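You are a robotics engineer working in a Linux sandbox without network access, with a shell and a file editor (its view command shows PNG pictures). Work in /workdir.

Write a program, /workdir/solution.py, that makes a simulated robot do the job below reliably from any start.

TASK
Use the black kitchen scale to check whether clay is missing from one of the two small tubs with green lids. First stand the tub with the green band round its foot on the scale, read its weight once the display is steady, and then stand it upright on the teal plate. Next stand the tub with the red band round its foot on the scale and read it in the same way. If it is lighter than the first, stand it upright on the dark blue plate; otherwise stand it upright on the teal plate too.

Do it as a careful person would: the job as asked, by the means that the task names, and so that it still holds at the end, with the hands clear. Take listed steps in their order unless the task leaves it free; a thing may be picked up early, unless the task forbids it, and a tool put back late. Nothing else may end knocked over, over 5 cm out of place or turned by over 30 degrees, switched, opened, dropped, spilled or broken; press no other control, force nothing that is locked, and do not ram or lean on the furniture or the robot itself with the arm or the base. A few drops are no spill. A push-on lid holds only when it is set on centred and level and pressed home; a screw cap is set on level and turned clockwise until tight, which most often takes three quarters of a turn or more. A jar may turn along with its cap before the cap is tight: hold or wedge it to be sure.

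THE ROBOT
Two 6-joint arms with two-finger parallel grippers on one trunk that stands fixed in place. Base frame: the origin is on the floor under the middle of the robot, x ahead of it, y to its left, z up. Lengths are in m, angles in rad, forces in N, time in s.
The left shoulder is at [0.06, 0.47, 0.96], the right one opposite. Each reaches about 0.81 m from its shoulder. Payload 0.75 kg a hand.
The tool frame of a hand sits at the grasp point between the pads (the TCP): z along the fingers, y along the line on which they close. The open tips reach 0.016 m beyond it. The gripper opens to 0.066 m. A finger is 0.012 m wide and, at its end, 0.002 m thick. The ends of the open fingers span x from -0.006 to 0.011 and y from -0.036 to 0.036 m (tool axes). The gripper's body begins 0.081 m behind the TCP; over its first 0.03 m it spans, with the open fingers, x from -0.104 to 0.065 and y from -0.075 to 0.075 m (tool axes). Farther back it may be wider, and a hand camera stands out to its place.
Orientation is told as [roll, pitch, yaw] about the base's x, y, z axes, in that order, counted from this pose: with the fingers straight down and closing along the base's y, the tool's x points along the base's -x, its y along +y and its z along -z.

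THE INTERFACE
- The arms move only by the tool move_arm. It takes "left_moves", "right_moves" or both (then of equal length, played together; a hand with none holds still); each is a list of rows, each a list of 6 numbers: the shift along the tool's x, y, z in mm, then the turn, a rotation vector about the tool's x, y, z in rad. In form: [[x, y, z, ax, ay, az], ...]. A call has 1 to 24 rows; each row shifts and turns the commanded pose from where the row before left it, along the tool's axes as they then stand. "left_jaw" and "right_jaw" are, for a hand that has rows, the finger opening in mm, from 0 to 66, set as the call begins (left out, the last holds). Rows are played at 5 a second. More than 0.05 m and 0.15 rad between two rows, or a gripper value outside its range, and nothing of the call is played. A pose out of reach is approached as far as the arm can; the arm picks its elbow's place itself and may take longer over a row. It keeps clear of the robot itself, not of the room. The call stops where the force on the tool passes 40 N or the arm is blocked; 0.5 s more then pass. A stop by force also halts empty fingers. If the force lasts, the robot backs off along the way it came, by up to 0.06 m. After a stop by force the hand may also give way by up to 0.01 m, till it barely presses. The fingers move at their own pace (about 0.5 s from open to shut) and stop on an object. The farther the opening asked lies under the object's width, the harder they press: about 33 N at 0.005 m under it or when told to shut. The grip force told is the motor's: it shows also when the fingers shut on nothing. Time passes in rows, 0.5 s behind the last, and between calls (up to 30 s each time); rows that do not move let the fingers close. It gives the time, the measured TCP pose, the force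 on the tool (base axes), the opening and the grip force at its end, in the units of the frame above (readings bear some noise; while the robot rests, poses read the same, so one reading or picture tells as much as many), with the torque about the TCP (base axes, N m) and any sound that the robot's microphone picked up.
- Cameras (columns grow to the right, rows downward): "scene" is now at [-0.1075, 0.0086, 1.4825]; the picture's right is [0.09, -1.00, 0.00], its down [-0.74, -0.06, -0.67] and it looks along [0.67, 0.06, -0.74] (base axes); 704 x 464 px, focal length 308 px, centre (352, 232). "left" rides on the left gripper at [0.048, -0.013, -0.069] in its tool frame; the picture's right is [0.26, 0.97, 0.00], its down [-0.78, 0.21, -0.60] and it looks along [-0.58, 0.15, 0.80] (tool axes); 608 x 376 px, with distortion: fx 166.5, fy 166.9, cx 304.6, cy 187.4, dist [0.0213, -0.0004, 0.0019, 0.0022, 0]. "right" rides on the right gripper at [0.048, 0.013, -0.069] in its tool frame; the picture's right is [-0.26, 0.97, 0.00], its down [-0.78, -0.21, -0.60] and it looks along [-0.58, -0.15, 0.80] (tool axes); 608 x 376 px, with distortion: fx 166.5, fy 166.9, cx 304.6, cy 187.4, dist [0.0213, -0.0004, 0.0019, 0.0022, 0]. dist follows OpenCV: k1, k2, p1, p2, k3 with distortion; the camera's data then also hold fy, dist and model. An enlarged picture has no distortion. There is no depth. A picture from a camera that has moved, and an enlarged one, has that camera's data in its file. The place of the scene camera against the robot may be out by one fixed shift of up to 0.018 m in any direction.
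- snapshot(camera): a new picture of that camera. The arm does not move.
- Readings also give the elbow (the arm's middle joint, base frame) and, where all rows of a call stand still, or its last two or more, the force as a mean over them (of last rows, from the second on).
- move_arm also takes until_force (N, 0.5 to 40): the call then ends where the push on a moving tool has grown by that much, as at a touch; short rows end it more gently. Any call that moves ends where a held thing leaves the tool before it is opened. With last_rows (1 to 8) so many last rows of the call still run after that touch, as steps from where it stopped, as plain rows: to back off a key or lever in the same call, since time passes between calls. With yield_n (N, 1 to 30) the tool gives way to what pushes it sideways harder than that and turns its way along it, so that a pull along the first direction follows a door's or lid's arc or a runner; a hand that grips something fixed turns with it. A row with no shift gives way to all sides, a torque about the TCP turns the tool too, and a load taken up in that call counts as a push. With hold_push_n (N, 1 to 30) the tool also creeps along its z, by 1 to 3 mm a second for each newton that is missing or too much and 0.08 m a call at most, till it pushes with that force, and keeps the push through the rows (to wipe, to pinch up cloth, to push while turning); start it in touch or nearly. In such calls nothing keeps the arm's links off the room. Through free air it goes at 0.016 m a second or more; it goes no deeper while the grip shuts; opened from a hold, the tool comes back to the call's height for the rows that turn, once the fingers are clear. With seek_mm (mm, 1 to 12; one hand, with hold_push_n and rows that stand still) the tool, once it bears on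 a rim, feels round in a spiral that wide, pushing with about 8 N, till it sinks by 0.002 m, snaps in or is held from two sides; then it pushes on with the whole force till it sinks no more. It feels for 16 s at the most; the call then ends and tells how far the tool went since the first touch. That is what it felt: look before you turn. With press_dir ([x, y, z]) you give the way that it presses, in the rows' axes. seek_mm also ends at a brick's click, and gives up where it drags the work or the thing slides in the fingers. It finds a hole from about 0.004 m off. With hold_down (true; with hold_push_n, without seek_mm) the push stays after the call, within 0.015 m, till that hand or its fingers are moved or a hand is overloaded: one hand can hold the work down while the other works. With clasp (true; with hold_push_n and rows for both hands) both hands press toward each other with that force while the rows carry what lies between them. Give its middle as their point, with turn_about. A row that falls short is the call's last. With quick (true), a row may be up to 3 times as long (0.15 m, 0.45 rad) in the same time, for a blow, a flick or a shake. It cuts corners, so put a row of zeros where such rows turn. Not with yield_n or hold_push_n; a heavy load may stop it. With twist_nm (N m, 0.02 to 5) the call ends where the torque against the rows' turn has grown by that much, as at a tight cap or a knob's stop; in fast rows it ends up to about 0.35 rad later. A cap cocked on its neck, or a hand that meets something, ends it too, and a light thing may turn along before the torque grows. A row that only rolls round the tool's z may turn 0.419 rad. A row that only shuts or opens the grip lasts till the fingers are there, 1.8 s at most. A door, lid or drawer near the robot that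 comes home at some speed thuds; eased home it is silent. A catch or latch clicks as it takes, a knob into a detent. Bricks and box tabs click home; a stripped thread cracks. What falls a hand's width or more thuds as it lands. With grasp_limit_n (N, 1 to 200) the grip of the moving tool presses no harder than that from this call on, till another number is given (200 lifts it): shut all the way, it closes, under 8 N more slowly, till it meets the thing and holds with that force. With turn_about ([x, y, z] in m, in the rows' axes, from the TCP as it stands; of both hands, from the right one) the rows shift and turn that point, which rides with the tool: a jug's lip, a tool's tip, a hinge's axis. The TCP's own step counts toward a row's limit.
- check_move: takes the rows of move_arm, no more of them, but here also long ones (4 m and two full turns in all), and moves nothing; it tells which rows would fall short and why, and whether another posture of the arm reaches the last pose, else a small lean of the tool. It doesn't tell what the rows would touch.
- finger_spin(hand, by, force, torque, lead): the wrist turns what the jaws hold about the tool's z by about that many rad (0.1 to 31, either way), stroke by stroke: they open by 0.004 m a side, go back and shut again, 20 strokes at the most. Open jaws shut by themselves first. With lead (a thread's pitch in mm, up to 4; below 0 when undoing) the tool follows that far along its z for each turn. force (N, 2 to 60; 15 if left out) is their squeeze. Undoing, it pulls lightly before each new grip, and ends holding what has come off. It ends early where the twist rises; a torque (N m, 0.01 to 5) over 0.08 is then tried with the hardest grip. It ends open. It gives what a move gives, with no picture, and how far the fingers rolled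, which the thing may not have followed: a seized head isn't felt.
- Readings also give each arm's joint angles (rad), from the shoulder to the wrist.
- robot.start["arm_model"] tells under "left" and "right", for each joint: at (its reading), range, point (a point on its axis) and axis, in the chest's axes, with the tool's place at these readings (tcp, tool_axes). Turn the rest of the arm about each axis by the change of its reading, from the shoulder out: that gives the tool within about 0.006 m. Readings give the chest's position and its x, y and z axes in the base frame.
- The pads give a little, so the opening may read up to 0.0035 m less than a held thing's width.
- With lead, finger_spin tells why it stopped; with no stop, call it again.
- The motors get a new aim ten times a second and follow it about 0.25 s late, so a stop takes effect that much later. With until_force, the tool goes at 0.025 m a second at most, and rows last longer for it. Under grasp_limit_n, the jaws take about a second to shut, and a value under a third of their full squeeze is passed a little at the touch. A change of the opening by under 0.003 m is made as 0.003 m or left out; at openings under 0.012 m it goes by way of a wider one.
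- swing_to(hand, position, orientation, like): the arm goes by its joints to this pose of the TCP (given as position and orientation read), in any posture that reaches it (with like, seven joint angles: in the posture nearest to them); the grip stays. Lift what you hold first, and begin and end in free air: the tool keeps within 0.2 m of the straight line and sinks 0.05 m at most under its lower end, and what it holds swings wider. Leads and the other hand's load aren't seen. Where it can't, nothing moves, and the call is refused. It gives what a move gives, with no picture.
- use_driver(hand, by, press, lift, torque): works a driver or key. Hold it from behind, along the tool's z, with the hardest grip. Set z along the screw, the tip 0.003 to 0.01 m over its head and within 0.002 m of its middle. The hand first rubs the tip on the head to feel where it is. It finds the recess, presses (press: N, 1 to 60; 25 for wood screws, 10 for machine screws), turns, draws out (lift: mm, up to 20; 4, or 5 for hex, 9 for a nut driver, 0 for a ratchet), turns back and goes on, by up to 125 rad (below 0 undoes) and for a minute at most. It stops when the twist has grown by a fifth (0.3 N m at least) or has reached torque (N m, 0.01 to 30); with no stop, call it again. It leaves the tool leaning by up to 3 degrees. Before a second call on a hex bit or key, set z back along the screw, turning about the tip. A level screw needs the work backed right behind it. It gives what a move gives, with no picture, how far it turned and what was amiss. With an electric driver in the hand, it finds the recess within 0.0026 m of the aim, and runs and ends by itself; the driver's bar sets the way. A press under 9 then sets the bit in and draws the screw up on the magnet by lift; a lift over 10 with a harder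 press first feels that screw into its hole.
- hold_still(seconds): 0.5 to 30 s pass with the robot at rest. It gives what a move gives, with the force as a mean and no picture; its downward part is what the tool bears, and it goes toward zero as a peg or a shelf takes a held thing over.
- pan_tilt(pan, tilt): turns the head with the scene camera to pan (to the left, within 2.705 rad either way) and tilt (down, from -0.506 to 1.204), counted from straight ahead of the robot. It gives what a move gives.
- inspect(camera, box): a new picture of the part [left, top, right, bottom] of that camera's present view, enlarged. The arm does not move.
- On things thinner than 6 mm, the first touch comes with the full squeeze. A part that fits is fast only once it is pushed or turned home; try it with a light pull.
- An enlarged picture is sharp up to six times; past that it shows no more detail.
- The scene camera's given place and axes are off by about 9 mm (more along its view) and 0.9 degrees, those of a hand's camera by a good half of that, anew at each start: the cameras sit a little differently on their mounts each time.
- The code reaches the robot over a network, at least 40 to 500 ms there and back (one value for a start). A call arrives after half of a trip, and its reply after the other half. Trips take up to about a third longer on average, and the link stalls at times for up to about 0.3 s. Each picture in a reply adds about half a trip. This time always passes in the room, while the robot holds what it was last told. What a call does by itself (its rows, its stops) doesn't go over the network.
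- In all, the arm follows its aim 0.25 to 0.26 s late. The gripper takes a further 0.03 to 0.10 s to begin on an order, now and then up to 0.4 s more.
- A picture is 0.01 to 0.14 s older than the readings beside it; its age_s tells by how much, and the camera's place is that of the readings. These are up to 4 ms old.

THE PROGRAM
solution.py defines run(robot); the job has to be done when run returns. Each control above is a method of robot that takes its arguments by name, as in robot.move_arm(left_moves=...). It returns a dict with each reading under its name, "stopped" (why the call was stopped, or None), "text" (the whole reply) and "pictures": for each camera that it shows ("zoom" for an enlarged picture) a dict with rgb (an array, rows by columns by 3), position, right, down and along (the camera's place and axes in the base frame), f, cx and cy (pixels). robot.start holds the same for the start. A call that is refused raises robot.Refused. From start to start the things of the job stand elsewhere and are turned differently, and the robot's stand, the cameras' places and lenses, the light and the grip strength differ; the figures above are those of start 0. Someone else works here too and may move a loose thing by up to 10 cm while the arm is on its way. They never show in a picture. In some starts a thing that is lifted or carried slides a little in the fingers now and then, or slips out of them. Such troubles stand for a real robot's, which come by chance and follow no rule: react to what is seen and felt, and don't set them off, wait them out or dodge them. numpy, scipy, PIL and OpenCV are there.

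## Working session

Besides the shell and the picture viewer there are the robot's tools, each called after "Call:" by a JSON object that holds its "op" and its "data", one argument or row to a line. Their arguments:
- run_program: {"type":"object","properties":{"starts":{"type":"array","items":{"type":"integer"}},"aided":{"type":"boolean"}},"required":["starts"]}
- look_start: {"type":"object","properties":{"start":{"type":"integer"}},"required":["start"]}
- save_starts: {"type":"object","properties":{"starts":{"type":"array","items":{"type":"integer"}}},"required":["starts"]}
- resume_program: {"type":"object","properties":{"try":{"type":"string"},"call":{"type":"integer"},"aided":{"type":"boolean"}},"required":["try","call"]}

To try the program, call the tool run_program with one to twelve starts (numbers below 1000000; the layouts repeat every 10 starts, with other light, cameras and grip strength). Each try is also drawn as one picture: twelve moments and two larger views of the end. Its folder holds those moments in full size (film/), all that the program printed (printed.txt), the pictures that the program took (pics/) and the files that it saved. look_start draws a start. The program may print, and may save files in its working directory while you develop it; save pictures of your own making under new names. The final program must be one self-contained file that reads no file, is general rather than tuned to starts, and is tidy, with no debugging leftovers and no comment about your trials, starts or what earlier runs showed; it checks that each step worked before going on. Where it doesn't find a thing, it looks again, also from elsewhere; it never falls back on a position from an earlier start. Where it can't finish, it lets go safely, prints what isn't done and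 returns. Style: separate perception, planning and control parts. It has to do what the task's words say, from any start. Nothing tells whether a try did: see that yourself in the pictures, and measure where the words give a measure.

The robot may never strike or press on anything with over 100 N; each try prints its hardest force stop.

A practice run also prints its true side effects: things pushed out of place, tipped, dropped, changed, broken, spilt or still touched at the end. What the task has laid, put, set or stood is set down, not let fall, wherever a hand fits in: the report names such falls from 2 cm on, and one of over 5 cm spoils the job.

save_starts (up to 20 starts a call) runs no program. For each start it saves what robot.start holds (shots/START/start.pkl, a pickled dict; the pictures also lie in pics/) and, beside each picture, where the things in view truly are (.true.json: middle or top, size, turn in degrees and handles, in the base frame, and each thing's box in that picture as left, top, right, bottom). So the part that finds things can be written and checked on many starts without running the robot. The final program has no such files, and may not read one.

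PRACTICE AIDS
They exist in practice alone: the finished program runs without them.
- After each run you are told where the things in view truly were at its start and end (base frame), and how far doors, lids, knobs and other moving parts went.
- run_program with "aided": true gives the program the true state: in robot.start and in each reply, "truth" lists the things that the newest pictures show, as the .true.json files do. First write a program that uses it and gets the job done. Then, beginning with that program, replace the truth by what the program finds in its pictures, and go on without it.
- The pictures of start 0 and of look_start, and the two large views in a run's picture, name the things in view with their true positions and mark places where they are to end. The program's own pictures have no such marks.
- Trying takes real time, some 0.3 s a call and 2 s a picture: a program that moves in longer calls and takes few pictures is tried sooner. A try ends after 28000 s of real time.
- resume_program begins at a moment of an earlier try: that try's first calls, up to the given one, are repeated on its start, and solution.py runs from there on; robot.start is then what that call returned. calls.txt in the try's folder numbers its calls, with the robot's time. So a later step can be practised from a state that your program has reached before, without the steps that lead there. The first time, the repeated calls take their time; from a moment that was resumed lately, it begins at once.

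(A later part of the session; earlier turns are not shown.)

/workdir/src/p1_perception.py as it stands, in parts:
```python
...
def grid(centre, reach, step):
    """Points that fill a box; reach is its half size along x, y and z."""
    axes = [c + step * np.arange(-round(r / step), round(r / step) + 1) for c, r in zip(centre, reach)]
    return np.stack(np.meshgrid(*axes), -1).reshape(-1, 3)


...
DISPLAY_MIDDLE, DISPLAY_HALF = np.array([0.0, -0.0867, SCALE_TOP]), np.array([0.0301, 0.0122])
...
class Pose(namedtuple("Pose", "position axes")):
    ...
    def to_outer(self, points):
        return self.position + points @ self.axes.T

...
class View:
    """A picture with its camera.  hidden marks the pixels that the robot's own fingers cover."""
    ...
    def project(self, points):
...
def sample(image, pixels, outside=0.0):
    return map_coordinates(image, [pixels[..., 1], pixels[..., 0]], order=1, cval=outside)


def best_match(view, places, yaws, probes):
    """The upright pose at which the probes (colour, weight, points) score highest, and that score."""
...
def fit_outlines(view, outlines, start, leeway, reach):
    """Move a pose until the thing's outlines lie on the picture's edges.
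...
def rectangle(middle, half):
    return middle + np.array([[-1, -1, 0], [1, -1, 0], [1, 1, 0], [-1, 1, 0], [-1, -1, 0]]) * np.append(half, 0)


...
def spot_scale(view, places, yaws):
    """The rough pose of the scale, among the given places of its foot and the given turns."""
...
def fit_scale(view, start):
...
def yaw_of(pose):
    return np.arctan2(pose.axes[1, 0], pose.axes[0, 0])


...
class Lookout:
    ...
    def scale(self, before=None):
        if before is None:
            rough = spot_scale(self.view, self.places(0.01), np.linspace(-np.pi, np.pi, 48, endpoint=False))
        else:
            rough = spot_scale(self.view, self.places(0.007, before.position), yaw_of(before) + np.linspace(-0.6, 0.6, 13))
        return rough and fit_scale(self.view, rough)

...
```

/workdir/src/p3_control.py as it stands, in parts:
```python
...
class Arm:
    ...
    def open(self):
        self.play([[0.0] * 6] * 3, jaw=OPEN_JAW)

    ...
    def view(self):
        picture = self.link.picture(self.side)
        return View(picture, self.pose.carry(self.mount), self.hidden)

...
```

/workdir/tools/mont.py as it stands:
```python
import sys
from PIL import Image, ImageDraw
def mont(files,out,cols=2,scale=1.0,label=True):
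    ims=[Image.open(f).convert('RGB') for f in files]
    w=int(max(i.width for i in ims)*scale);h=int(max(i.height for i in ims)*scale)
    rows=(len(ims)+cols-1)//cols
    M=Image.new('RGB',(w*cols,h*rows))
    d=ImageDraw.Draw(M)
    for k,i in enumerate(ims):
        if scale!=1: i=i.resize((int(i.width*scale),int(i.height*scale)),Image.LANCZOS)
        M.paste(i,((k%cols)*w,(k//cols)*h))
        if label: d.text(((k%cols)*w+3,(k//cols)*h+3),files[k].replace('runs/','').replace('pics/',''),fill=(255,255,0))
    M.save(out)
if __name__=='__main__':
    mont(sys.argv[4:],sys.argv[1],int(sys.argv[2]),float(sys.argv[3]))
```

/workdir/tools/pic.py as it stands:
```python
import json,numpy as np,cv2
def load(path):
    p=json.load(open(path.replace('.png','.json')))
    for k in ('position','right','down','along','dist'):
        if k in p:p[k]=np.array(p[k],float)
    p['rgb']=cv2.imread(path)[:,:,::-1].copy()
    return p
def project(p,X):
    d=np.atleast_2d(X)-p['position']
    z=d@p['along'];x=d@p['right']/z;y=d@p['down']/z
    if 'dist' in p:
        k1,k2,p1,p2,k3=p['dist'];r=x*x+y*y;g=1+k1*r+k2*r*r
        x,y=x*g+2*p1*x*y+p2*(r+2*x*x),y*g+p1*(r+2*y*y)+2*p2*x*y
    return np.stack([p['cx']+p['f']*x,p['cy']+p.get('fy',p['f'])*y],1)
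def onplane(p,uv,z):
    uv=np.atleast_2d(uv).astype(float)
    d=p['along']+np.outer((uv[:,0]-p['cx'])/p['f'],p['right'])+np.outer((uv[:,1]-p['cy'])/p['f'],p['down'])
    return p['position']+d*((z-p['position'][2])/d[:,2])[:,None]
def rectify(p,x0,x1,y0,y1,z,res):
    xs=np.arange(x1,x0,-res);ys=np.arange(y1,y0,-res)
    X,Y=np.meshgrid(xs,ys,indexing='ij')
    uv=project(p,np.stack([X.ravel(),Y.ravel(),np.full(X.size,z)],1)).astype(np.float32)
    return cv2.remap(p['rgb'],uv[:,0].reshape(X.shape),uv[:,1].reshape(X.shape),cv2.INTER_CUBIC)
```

```bash
cd /workdir; ls runs/007_start0; cat runs/007_start0/log.txt | grep -v '   go' | cut -c1-170
```

```text
calls.txt
film
film.png
log.txt
pics
printed.txt
solution.py
==== green scale left 36.0 [376.4 190.2 912.1] [432.9  12.3 928.1] t 10.2
station 0 miss [ -3.9   3.7 -18.9] lid [378.5 190.9 956.2] axis [-0.4 -1.8] inhand [-22.3   2.8  93.7]
station 1 miss [0.5 0.9 0.8] lid [377.9 189.7 956.1] axis [-0.5 -1.9] inhand [-29.3   1.1  24.5]
station 2 miss [ 5.1 -0.9  7. ] lid [378.3 189.6 956. ] axis [-0.7 -2.1] inhand [-24.7  -0.7  -0.7]
station 3 miss [-1.   0.  -0.6] lid [378.7 190.6 956.1] axis [-0.4 -2. ] inhand [-7.9  0.2 -8.2]
station 4 miss [ 0.2  0.5 -0. ] lid [379.  191.1 956.1] axis [-0.4 -1.9] inhand [ -1.1   0.6 -13.9]
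grip 0.0586 12.5 offset [  2.6   0.8 -12. ]
gripped (array([ -0.3,  -0.4, -13.7]), array([-0.3, -2. ])) 0.0586 12.5
lifted (array([ -0.2,  -0.4, -13.7]), array([-0.5, -1.8])) 0.0586 12.6
hover (array([ -0.3,  -0.3, -13.4]), array([-0.5, -1.1])) 0.0586 12.4
target again [ 0. -0.  0.] held by scene None by arm [ 0.8  0.4 19. ]
down 0 19.0 [-7.3, 9.1, -0.4] 0.0586
down 1 16.3 [-3.3, 4.6, 2.6] 0.0586
down 2 16.0 [4.2, -3.0, 6.1] 0.0586
down 3 12.5 [3.0, -3.3, 5.5] 0.0586
down 4 9.0 [3.1, -4.8, 5.4] 0.0586
down 5 6.0 [2.6, -2.8, 7.0] 0.0586
down 6 3.6 [2.5, -3.7, 5.1] 0.0586
down 7 3.3 [4.6, -4.3, 8.7] 0.0586
down 8 3.3 [3.9, -4.5, 8.2] 0.0586
down 9 2.6 [6.7, -6.4, 11.9] 0.0586
down 10 2.4 [6.1, -8.1, 12.4] 0.0586
down 11 2.1 [5.5, -5.6, 13.5] 0.0586
down 12 0.5 [5.3, -7.4, 13.2] 0.0583
down 13 0.3 [6.4, -6.8, 14.3] 0.058
down 14 0.2 [5.1, -5.8, 16.6] 0.058
down 15 -1.5 [6.0, -7.7, 15.9] 0.058
down 16 -2.8 [7.2, -8.8, 18.6] 0.0577
down 17 -4.3 [4.2, -6.7, 17.7] 0.0573
down 18 -11.2 [4.2, -6.1, 16.2] 0.0561
down 19 -12.3 [6.0, -10.0, 16.7] 0.0561
down 20 -13.7 [6.0, -8.6, 17.2] 0.0558
down 21 -14.9 [5.5, -6.9, 19.8] 0.0555
pressed (array([-10.9,  -0.4, -27.6]), array([ 1.1, -2.2])) 0.0555 15.4
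up 0 -15.1 [2.1, -2.9, 13.8]
up 1 -15.4 [-0.2, 2.3, 9.9]
up 2 -15.8 [-6.3, 8.8, 7.2]
opened None 0.066 0.0
==== green teal left 36.0 [417.3  35.9 929.1] [371.4 370.6 919.4] t 62.3
station 0 miss [-4.4 -1.1 -5.7] lid [417.7  35.9 973.6] axis [-0.2 -2. ] inhand [-29.8  -1.1  82.8]
station 1 miss [4.2 0.4 7.7] lid [417.2  35.2 974.3] axis [-0.5 -1.9] inhand [-36.7   0.6  20.6]
station 2 miss [-2.4  2.1 -0.2] lid [418.1  36.4 974.3] axis [-0.4 -1.9] inhand [-14.3   2.1   0.9]
station 2 miss [-2.9  1.5 -0.3] lid [417.9  36.  974.3] axis [-0.5 -2. ] inhand [-13.9   1.5   0.7]
station 3 miss [ 3.  -0.   0.1] lid [417.9  36.3 974.2] axis [-0.5 -1.9] inhand [-11.6   0.   -6.4]
station 4 miss [-0.7  0.3  1.2] lid [418.4  37.2 974.5] axis [-0.3 -1.9] inhand [ -1.2   0.3 -15.4]
grip 0.058 12.6 offset [  1.1   1.3 -10.6]
gripped (array([ -1.1,  -0.1, -15.5]), array([-0.4, -1.8])) 0.058 12.6
lifted (array([ -1.1,  -0.1, -15.5]), array([-0. , -2.1])) 0.058 12.3
hover (array([ -1. ,  -0.1, -15.8]), array([-1.1, -1.6])) 0.058 12.5
target again [ 0.5  0.4 -0.5] held by scene None by arm [ 0.5 -0.9 29.9]
down 0 26.5 [12.6, -2.3, 2.2] 0.058
down 1 25.3 [9.9, -1.2, 2.5] 0.058
down 2 23.3 [8.6, -1.4, 4.5] 0.058
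down 3 22.2 [4.2, -0.6, 5.5] 0.058
down 4 20.1 [2.4, -1.2, 6.9] 0.058
down 5 18.8 [0.9, -0.6, 7.2] 0.058
down 6 16.1 [1.5, -0.3, 7.2] 0.058
down 7 13.1 [1.6, -1.0, 7.1] 0.058
down 8 9.5 [0.4, -1.9, 7.3] 0.058
down 9 6.8 [1.3, -1.2, 7.3] 0.058
down 10 3.7 [1.2, -1.2, 7.3] 0.058
down 11 0.6 [1.1, -1.5, 7.3] 0.058
down 12 -2.1 [1.1, 1.6, 8.3] 0.058
down 13 -4.7 [1.0, 0.6, 8.8] 0.058
down 14 -5.3 [2.5, -2.5, 10.9] 0.058
down 15 -6.1 [1.6, 1.5, 11.9] 0.058
down 16 -6.4 [-1.8, 0.1, 16.5] 0.058
down 17 -6.8 [-2.6, -1.5, 20.0] 0.058
pressed (array([ -1.9,  -0. , -17.2]), array([ 0.3, -2.8])) 0.058 12.7
up 0 -7.3 [-5.9, 2.1, 9.4]
up 1 -7.5 [-0.5, -0.5, 4.1]
up 2 -7.6 [1.3, -2.3, 0.8]
opened (array([ -4.5,  -0.7, -17.7]), array([-0.6, -2.1])) 0.066 0.0
==== red scale right 36.0 [ 378.6 -120.   911. ] [412.5  38.2 927. ] t 113.7
station 0 miss [ -2.2  -1.5 -19.6] lid [ 380.2 -119.4  954.5] axis [-0.   2.7] inhand [-24.2  -1.   95. ]
station 1 miss [0.1 2.2 4.7] lid [ 377.9 -117.3  954.1] axis [-0.3  2.3] inhand [-31.7   1.9  20.5]
station 2 miss [2.  1.2 1.5] lid [ 377.8 -118.   954.4] axis [-0.4  2.3] inhand [-19.    1.    1.9]
station 3 miss [-0.3 -0.1  0. ] lid [ 378.1 -118.3  954.5] axis [-0.4  2.2] inhand [-8.8 -0.1 -8.4]
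station 4 miss [-0.9 -0.5 -0.6] lid [ 378.3 -118.5  954.7] axis [-0.2  2.3] inhand [  0.   -0.6 -14.1]
grip 0.058 15.0 offset [ -0.3   1.5 -12.2]
gripped (array([  0.2,  -0. , -14.3]), array([-0.3,  2.4])) 0.058 15.0
lifted (array([  0.3,  -0.1, -14.3]), array([0., 2.])) 0.058 15.9
hover (array([  0.3,  -0.1, -14.7]), array([-0.4,  1.9])) 0.058 16.0
target again [ 1.4  0.4 -0.4] held by scene None by arm [-1.5 -0.9 21.2]
down 0 19.4 [-9.3, -12.6, -1.8] 0.058
down 1 18.6 [0.1, -1.6, 4.1] 0.058
down 2 16.7 [0.9, 1.4, 6.3] 0.058
down 3 13.4 [0.7, 2.8, 5.8] 0.058
down 4 10.1 [2.1, 3.5, 5.3] 0.058
down 5 7.2 [0.9, 1.7, 6.8] 0.058
down 6 4.0 [1.7, 1.6, 5.2] 0.058
down 7 1.4 [1.7, 3.3, 8.4] 0.058
down 8 1.5 [2.8, 5.1, 7.6] 0.058
down 9 1.3 [5.1, 7.3, 10.6] 0.058
down 10 0.8 [7.4, 10.3, 13.4] 0.058
down 11 1.1 [6.2, 10.3, 14.6] 0.058
down 12 0.9 [8.1, 10.9, 16.2] 0.058
down 13 0.8 [8.1, 9.3, 16.4] 0.058
down 14 0.9 [8.7, 11.9, 17.8] 0.058
down 15 0.8 [7.7, 9.5, 18.9] 0.058
down 16 0.7 [6.4, 11.8, 20.0] 0.058
pressed (array([  0.1,  -0.1, -14.9]), array([-0.3,  2. ])) 0.058 15.8
up 0 0.5 [1.0, 0.9, 13.5]
up 1 0.4 [-2.1, -3.6, 9.6]
up 2 0.6 [-5.1, -7.9, 8.3]
opened (array([-11.4,   1.6, -27.9]), array([-1.8,  2.9])) 0.066 0.1
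==== red blue right 36.0 [410.4  37.7 929. ] [ 430.9 -250.2  917.1] t 162.2
station 0 miss [-1.3 -2.4 -5.7] lid [412.   38.1 971.1] axis [0.2 2.8] inhand [-32.7  -2.7  84.5]
station 1 miss [-0.1 -0.5  4.4] lid [410.2  38.7 971.7] axis [-0.3  2.4] inhand [-31.2  -0.7  20.8]
station 2 miss [-2.2 -0.8 -0.8] lid [410.3  38.2 970.6] axis [-0.1  2.4] inhand [-14.2  -0.9   1.5]
station 3 miss [ 0.4 -0.9  0.5] lid [410.7  38.2 971.7] axis [-0.4  2.2] inhand [-9.7 -0.9 -8.2]
station 4 miss [-0.  -0.7  0.9] lid [411.1  38.3 971.7] axis [-0.4  2.2] inhand [ -1.5  -0.6 -14.7]
grip 0.058 12.6 offset [  0.6   0.6 -13.3]
gripped (array([ -1.6,  -0.2, -15.6]), array([-0.5,  2.4])) 0.058 12.6
lifted (array([ -1.6,  -0.2, -15.7]), array([0.4, 2.4])) 0.058 12.4
hover (array([ -1.6,  -0.2, -15.4]), array([-0.4,  2.3])) 0.058 12.5
target again [ 0.5 -0.3 -0.4] held by scene None by arm [-0.5 -0.  33.6]
down 0 32.0 [10.7, 6.1, 0.5] 0.058
down 1 31.4 [9.4, 7.5, 1.7] 0.058
down 2 31.3 [6.3, 5.1, 3.4] 0.058
down 3 29.7 [4.7, 3.3, 3.6] 0.058
down 4 29.1 [2.2, 3.6, 4.4] 0.058
down 5 27.2 [2.0, 1.7, 6.4] 0.058
down 6 26.5 [1.1, -0.1, 7.6] 0.058
down 7 23.8 [1.3, -0.2, 6.7] 0.058
down 8 20.7 [0.1, 1.7, 7.2] 0.058
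down 9 17.1 [-0.7, 2.2, 7.2] 0.058
down 10 13.8 [0.9, 0.7, 6.5] 0.058
down 11 10.9 [0.9, 0.7, 6.3] 0.058
down 12 7.9 [0.7, 0.3, 6.7] 0.058
down 13 4.5 [1.0, 1.1, 5.5] 0.058
down 14 1.7 [0.9, 1.2, 6.7] 0.058
down 15 -0.8 [0.1, 1.0, 7.4] 0.058
down 16 -1.2 [0.5, -0.1, 9.0] 0.058
down 17 -1.3 [2.2, 1.4, 10.6] 0.058
down 18 -1.5 [-1.4, -1.1, 14.6] 0.058
down 19 -1.7 [-2.4, 0.2, 16.5] 0.058
down 20 -1.8 [-1.0, -0.8, 17.9] 0.058
down 21 -2.0 [-3.6, -0.9, 20.0] 0.058
pressed (array([ -1.9,  -0.2, -15.6]), array([-0.5,  2. ])) 0.058 12.9
up 0 -2.1 [-4.2, -3.7, 13.2]
up 1 -2.0 [-2.4, -2.2, 8.7]
up 2 -2.0 [-3.3, -2.5, 5.7]
opened (array([ -8.9,  -0.4, -20.1]), array([-0.8,  2.1])) 0.066 0.1
```

View /workdir/runs/007_start0/film.png

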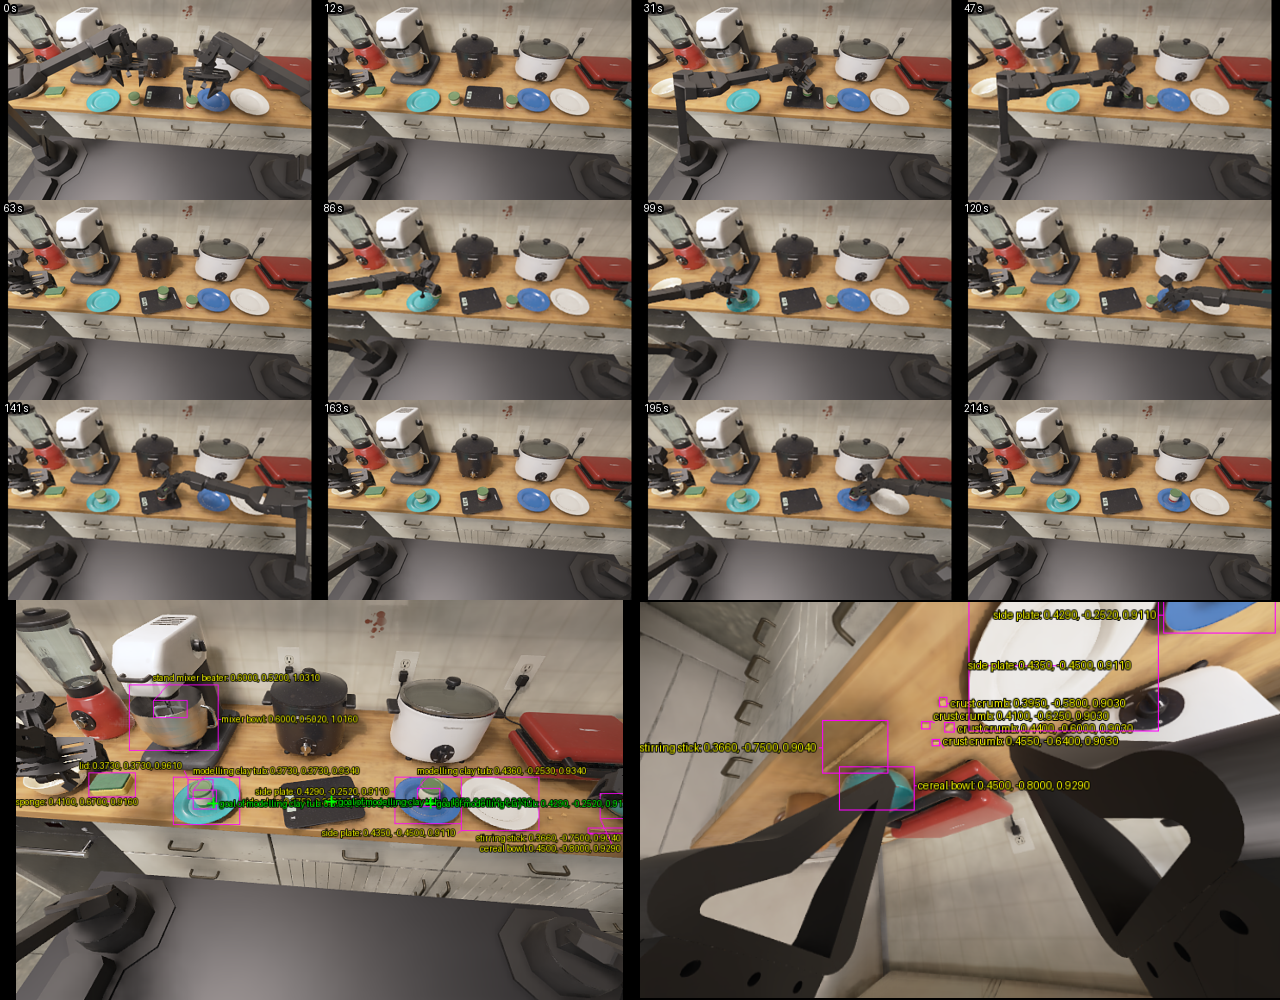

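```bash
cd /workdir; ls runs/007_start0/pics/*.png | xargs -n1 basename | tr '\n' ' '; python3 tools/mont.py /tmp/a.png 6 0.36 runs/007_start0/pics/*_zoom.png
```

```text
000_left.png 000_right.png 000_scene.png 002_left.png 004_left.png 007_right.png 009_right.png 010_scene.png 011_zoom.png 012_zoom.png 013_scene.png 014_zoom.png 017_left.png 020_left.png 022_left.png 024_left.png 026_left.png 029_left.png 032_left.png 036_left.png 037_scene.png 038_zoom.png 064_left.png 070_left.png 075_zoom.png 076_zoom.png 077_scene.png 078_zoom.png 079_zoom.png 082_left.png 085_left.png 087_left.png 089_left.png 091_left.png 094_left.png 096_left.png 101_left.png 107_left.png 108_scene.png 109_zoom.png 110_zoom.png 131_left.png 137_left.png 142_scene.png 143_zoom.png 146_right.png 149_right.png 151_right.png 153_right.png 155_right.png 158_right.png 161_right.png 164_right.png 165_scene.png 166_zoom.png 176_zoom.png 178_zoom.png 180_zoom.png 182_zoom.png 184_zoom.png 186_zoom.png 188_zoom.png 191_zoom.png 193_zoom.png 195_zoom.png 196_right.png 198_zoom.png 200_zoom.png 202_zoom.png 204_right.png 209_zoom.png 210_zoom.png 211_scene.png 212_zoom.png 213_zoom.png 216_right.png 218_right.png 220_right.png 223_right.png 225_right.png 227_right.png 230_right.png 235_right.png 236_scene.png 237_zoom.png 238_zoom.png 262_right.png 268_right.png 272_scene.png 
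```

View /tmp/a.png

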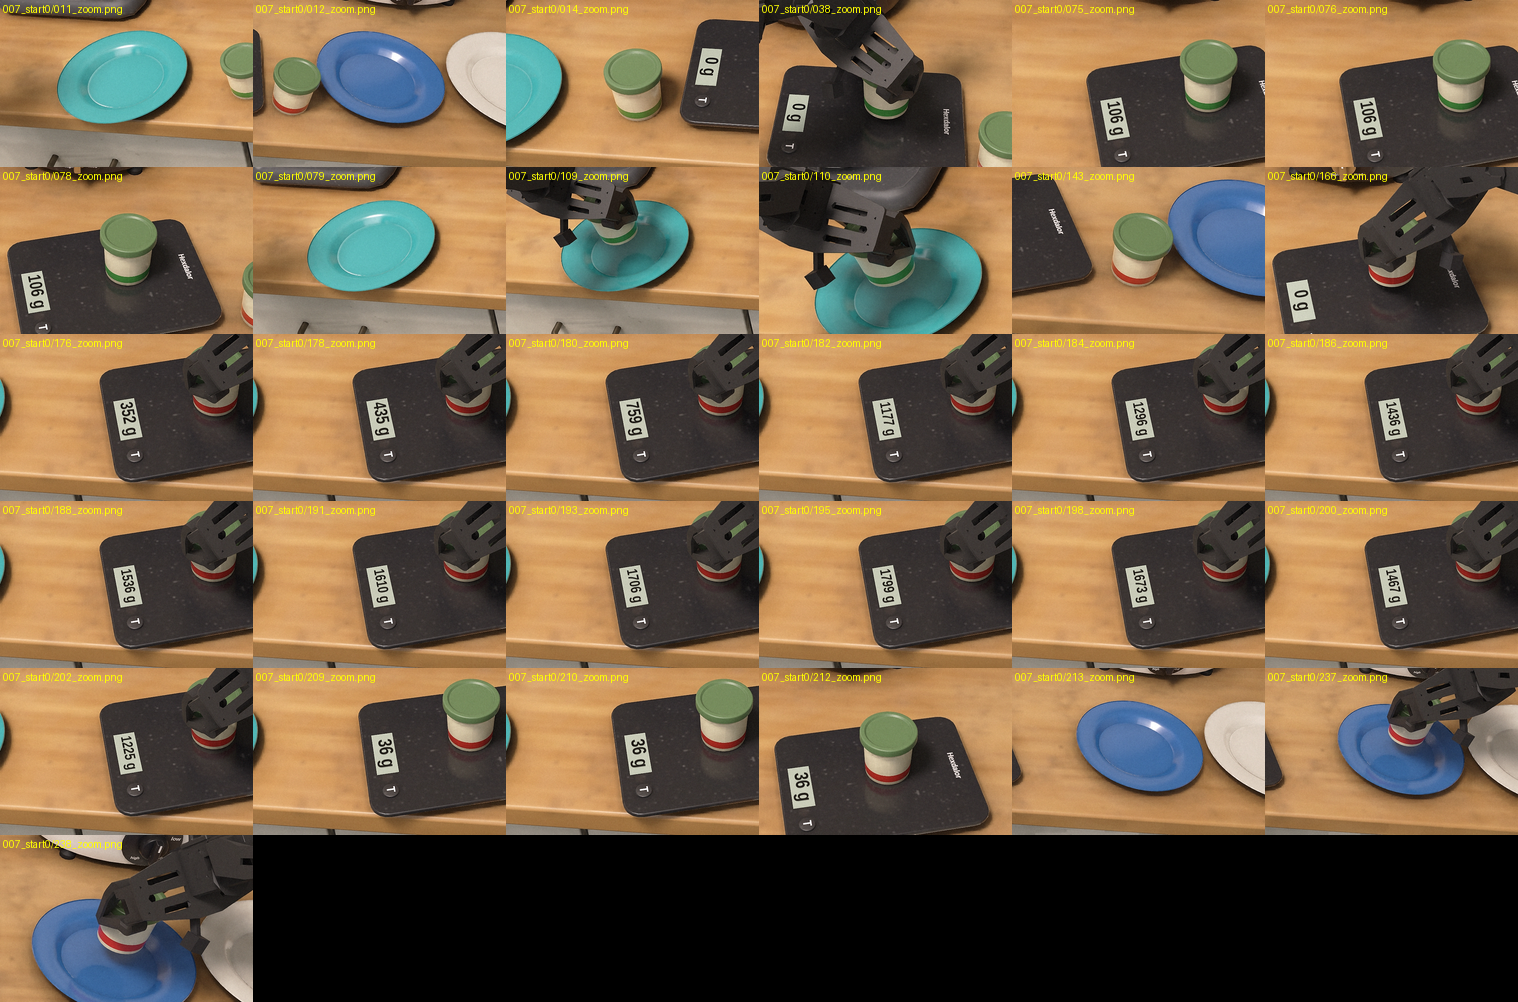

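```bash
cd /workdir; cat >> src/p1_perception.py <<'EOF'
EOF
cat > /tmp/t3.py <<'EOF'
import sys,glob,json,time,pickle;sys.path[:0]=['tools','src']
from pic import load
from p1_perception import *
np.set_printoptions(precision=1,suppress=True,linewidth=200)
def ink(view,scale):
    border=rectangle(DISPLAY_MIDDLE,DISPLAY_HALF)
    places=grid(scale.position,(0.03,0.03,0),0.002)
    inner=rectangle(DISPLAY_MIDDLE,DISPLAY_HALF-0.002);outer=rectangle(DISPLAY_MIDDLE,DISPLAY_HALF+0.002)
    dens=lambda c:np.vstack([np.linspace(a,b,5)[:-1] for a,b in zip(c[:-1],c[1:])])
    yaws=yaw_of(scale)+np.linspace(-.35,.35,9)
    p,sc=best_match(view,np.repeat(places,len(yaws),0),np.tile(yaws,len(places)),[('pale',1,dens(inner)),('black',1,dens(outer))])
    pose,sup=fit_outlines(view,lambda *_:[('pale',border)],p,np.array([.01,.01,.01,.02,.02,.1]),5)
    x,y=np.meshgrid((np.arange(240)-119.5)*0.00025,(47.5-np.arange(96))*0.00025)
    g=sample(view.rgb[...,1],view.project(pose.to_outer(DISPLAY_MIDDLE+np.stack([x,y,0*x],-1))))
    bg=np.percentile(g,75);lo=np.percentile(g[8:-8,8:-8],1)
    return np.clip((bg-g)/(bg-lo),0,1),sup,sc
out=[]
R='runs/007_start0/pics/'
v=View(load(R+'077_scene.png'));s=fit_scale(v,spot_scale(v,grid((0.47,0,0.912),(0.27,0.7,0),0.01),np.arange(0,2*np.pi,np.pi/24)))
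for n,t in zip([75,176,178,180,182,184,186,188,191,193,195,198,200,202,209],'106 352 435 759 1177 1296 1436 1536 1610 1706 1799 1673 1467 1225 36'.split()):
    k,sup,sc=ink(View(load(R+f'{n:03d}_zoom.png')),s);out.append((t,k))
for st in [1,2,3,4,5,6,7,8,9,13,16,18]:
    v=View(load(sorted(glob.glob(f'runs/006_start{st}/pics/*_scene.png'))[-1]));s=fit_scale(v,spot_scale(v,grid((0.47,0,0.89),(0.27,0.7,0),0.01),np.arange(0,2*np.pi,np.pi/24)))
    zs=[View(load(f)) for f in sorted(glob.glob(f'runs/006_start{st}/pics/*_zoom.png'))]
    z=min(zs,key=lambda z:np.linalg.norm(z.project(s.to_outer(DISPLAY_MIDDLE))-z.size/2)/z.focal[0])
    k,sup,sc=ink(z,s);out.append(('0',k))
from scipy.ndimage import label,find_objects
for t,k in out:
    m=k>0.5;m[:4]=m[-4:]=0;m[:,:4]=m[:,-4:]=0
    print(t,sorted((o[1].start,o[1].stop,o[0].start,o[0].stop) for o in find_objects(label(m)[0])))
pickle.dump(out,open('/tmp/ink0.pkl','wb'))
ims=[np.pad(1-k,2) for t,k in out];ims+=[ims[0]*0]*(-len(ims)%5)
cv2.imwrite('/tmp/a.png',255*np.vstack([np.hstack(ims[i:i+5]) for i in range(0,len(ims),5)]))
EOF
python3 /tmp/t3.py
```

```text
106 [(22, 59, 11, 67), (64, 102, 11, 68), (109, 147, 11, 68), (176, 217, 24, 84)]
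352 [(19, 58, 11, 68), (64, 104, 11, 68), (109, 147, 11, 67), (176, 217, 24, 84)]
435 [(18, 61, 11, 67), (63, 103, 11, 68), (109, 148, 11, 68), (176, 217, 24, 84)]
759 [(20, 57, 11, 67), (64, 104, 11, 68), (109, 147, 11, 68), (176, 217, 24, 84)]
1177 [(21, 51, 18, 64), (57, 88, 17, 64), (93, 124, 17, 64), (130, 161, 17, 64), (185, 218, 28, 78)]
1296 [(21, 52, 18, 64), (56, 87, 17, 64), (93, 124, 17, 64), (130, 161, 17, 64), (185, 218, 28, 78)]
1436 [(21, 51, 18, 64), (55, 91, 18, 64), (93, 124, 17, 64), (130, 161, 17, 64), (185, 218, 28, 78)]
1536 [(21, 51, 18, 64), (56, 88, 17, 64), (93, 124, 17, 64), (130, 161, 17, 64), (185, 218, 28, 78)]
1610 [(21, 51, 18, 64), (56, 87, 17, 64), (94, 125, 18, 64), (130, 161, 17, 64), (185, 218, 28, 78)]
1706 [(21, 51, 18, 64), (56, 87, 17, 64), (93, 124, 17, 64), (130, 161, 17, 64), (185, 218, 28, 78)]
1799 [(21, 51, 18, 64), (56, 87, 17, 64), (93, 124, 17, 64), (130, 161, 17, 64), (185, 218, 28, 78)]
1673 [(21, 51, 18, 64), (56, 87, 17, 64), (93, 124, 17, 64), (129, 161, 17, 65), (185, 218, 28, 78)]
1467 [(21, 51, 18, 64), (55, 90, 17, 64), (93, 124, 17, 64), (130, 161, 17, 64), (185, 218, 28, 78)]
1225 [(21, 52, 18, 64), (56, 87, 17, 64), (93, 124, 17, 64), (130, 162, 17, 64), (185, 218, 28, 78)]
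36 [(35, 78, 8, 70), (84, 126, 8, 70), (157, 200, 22, 87)]
0 [(61, 101, 9, 69), (134, 176, 22, 87)]
0 [(61, 101, 9, 70), (133, 176, 22, 87)]
0 [(61, 102, 8, 70), (133, 176, 22, 87)]
0 [(61, 101, 8, 70), (133, 176, 23, 87)]
0 [(61, 101, 8, 69), (133, 176, 22, 87)]
0 [(60, 102, 8, 70), (133, 177, 22, 87)]
0 [(61, 101, 9, 70), (134, 176, 23, 87)]
0 [(61, 101, 8, 69), (134, 176, 22, 87)]
0 [(61, 101, 8, 69), (133, 176, 22, 87)]
0 [(60, 101, 8, 70), (133, 176, 22, 87)]
0 [(61, 101, 9, 69), (134, 176, 22, 87)]
0 [(61, 101, 9, 69), (133, 176, 23, 87)][ WARN:0@4.810] global loadsave.cpp:1063 imwrite_ Unsupported depth image for selected encoder is fallbacked to CV_8U.
```

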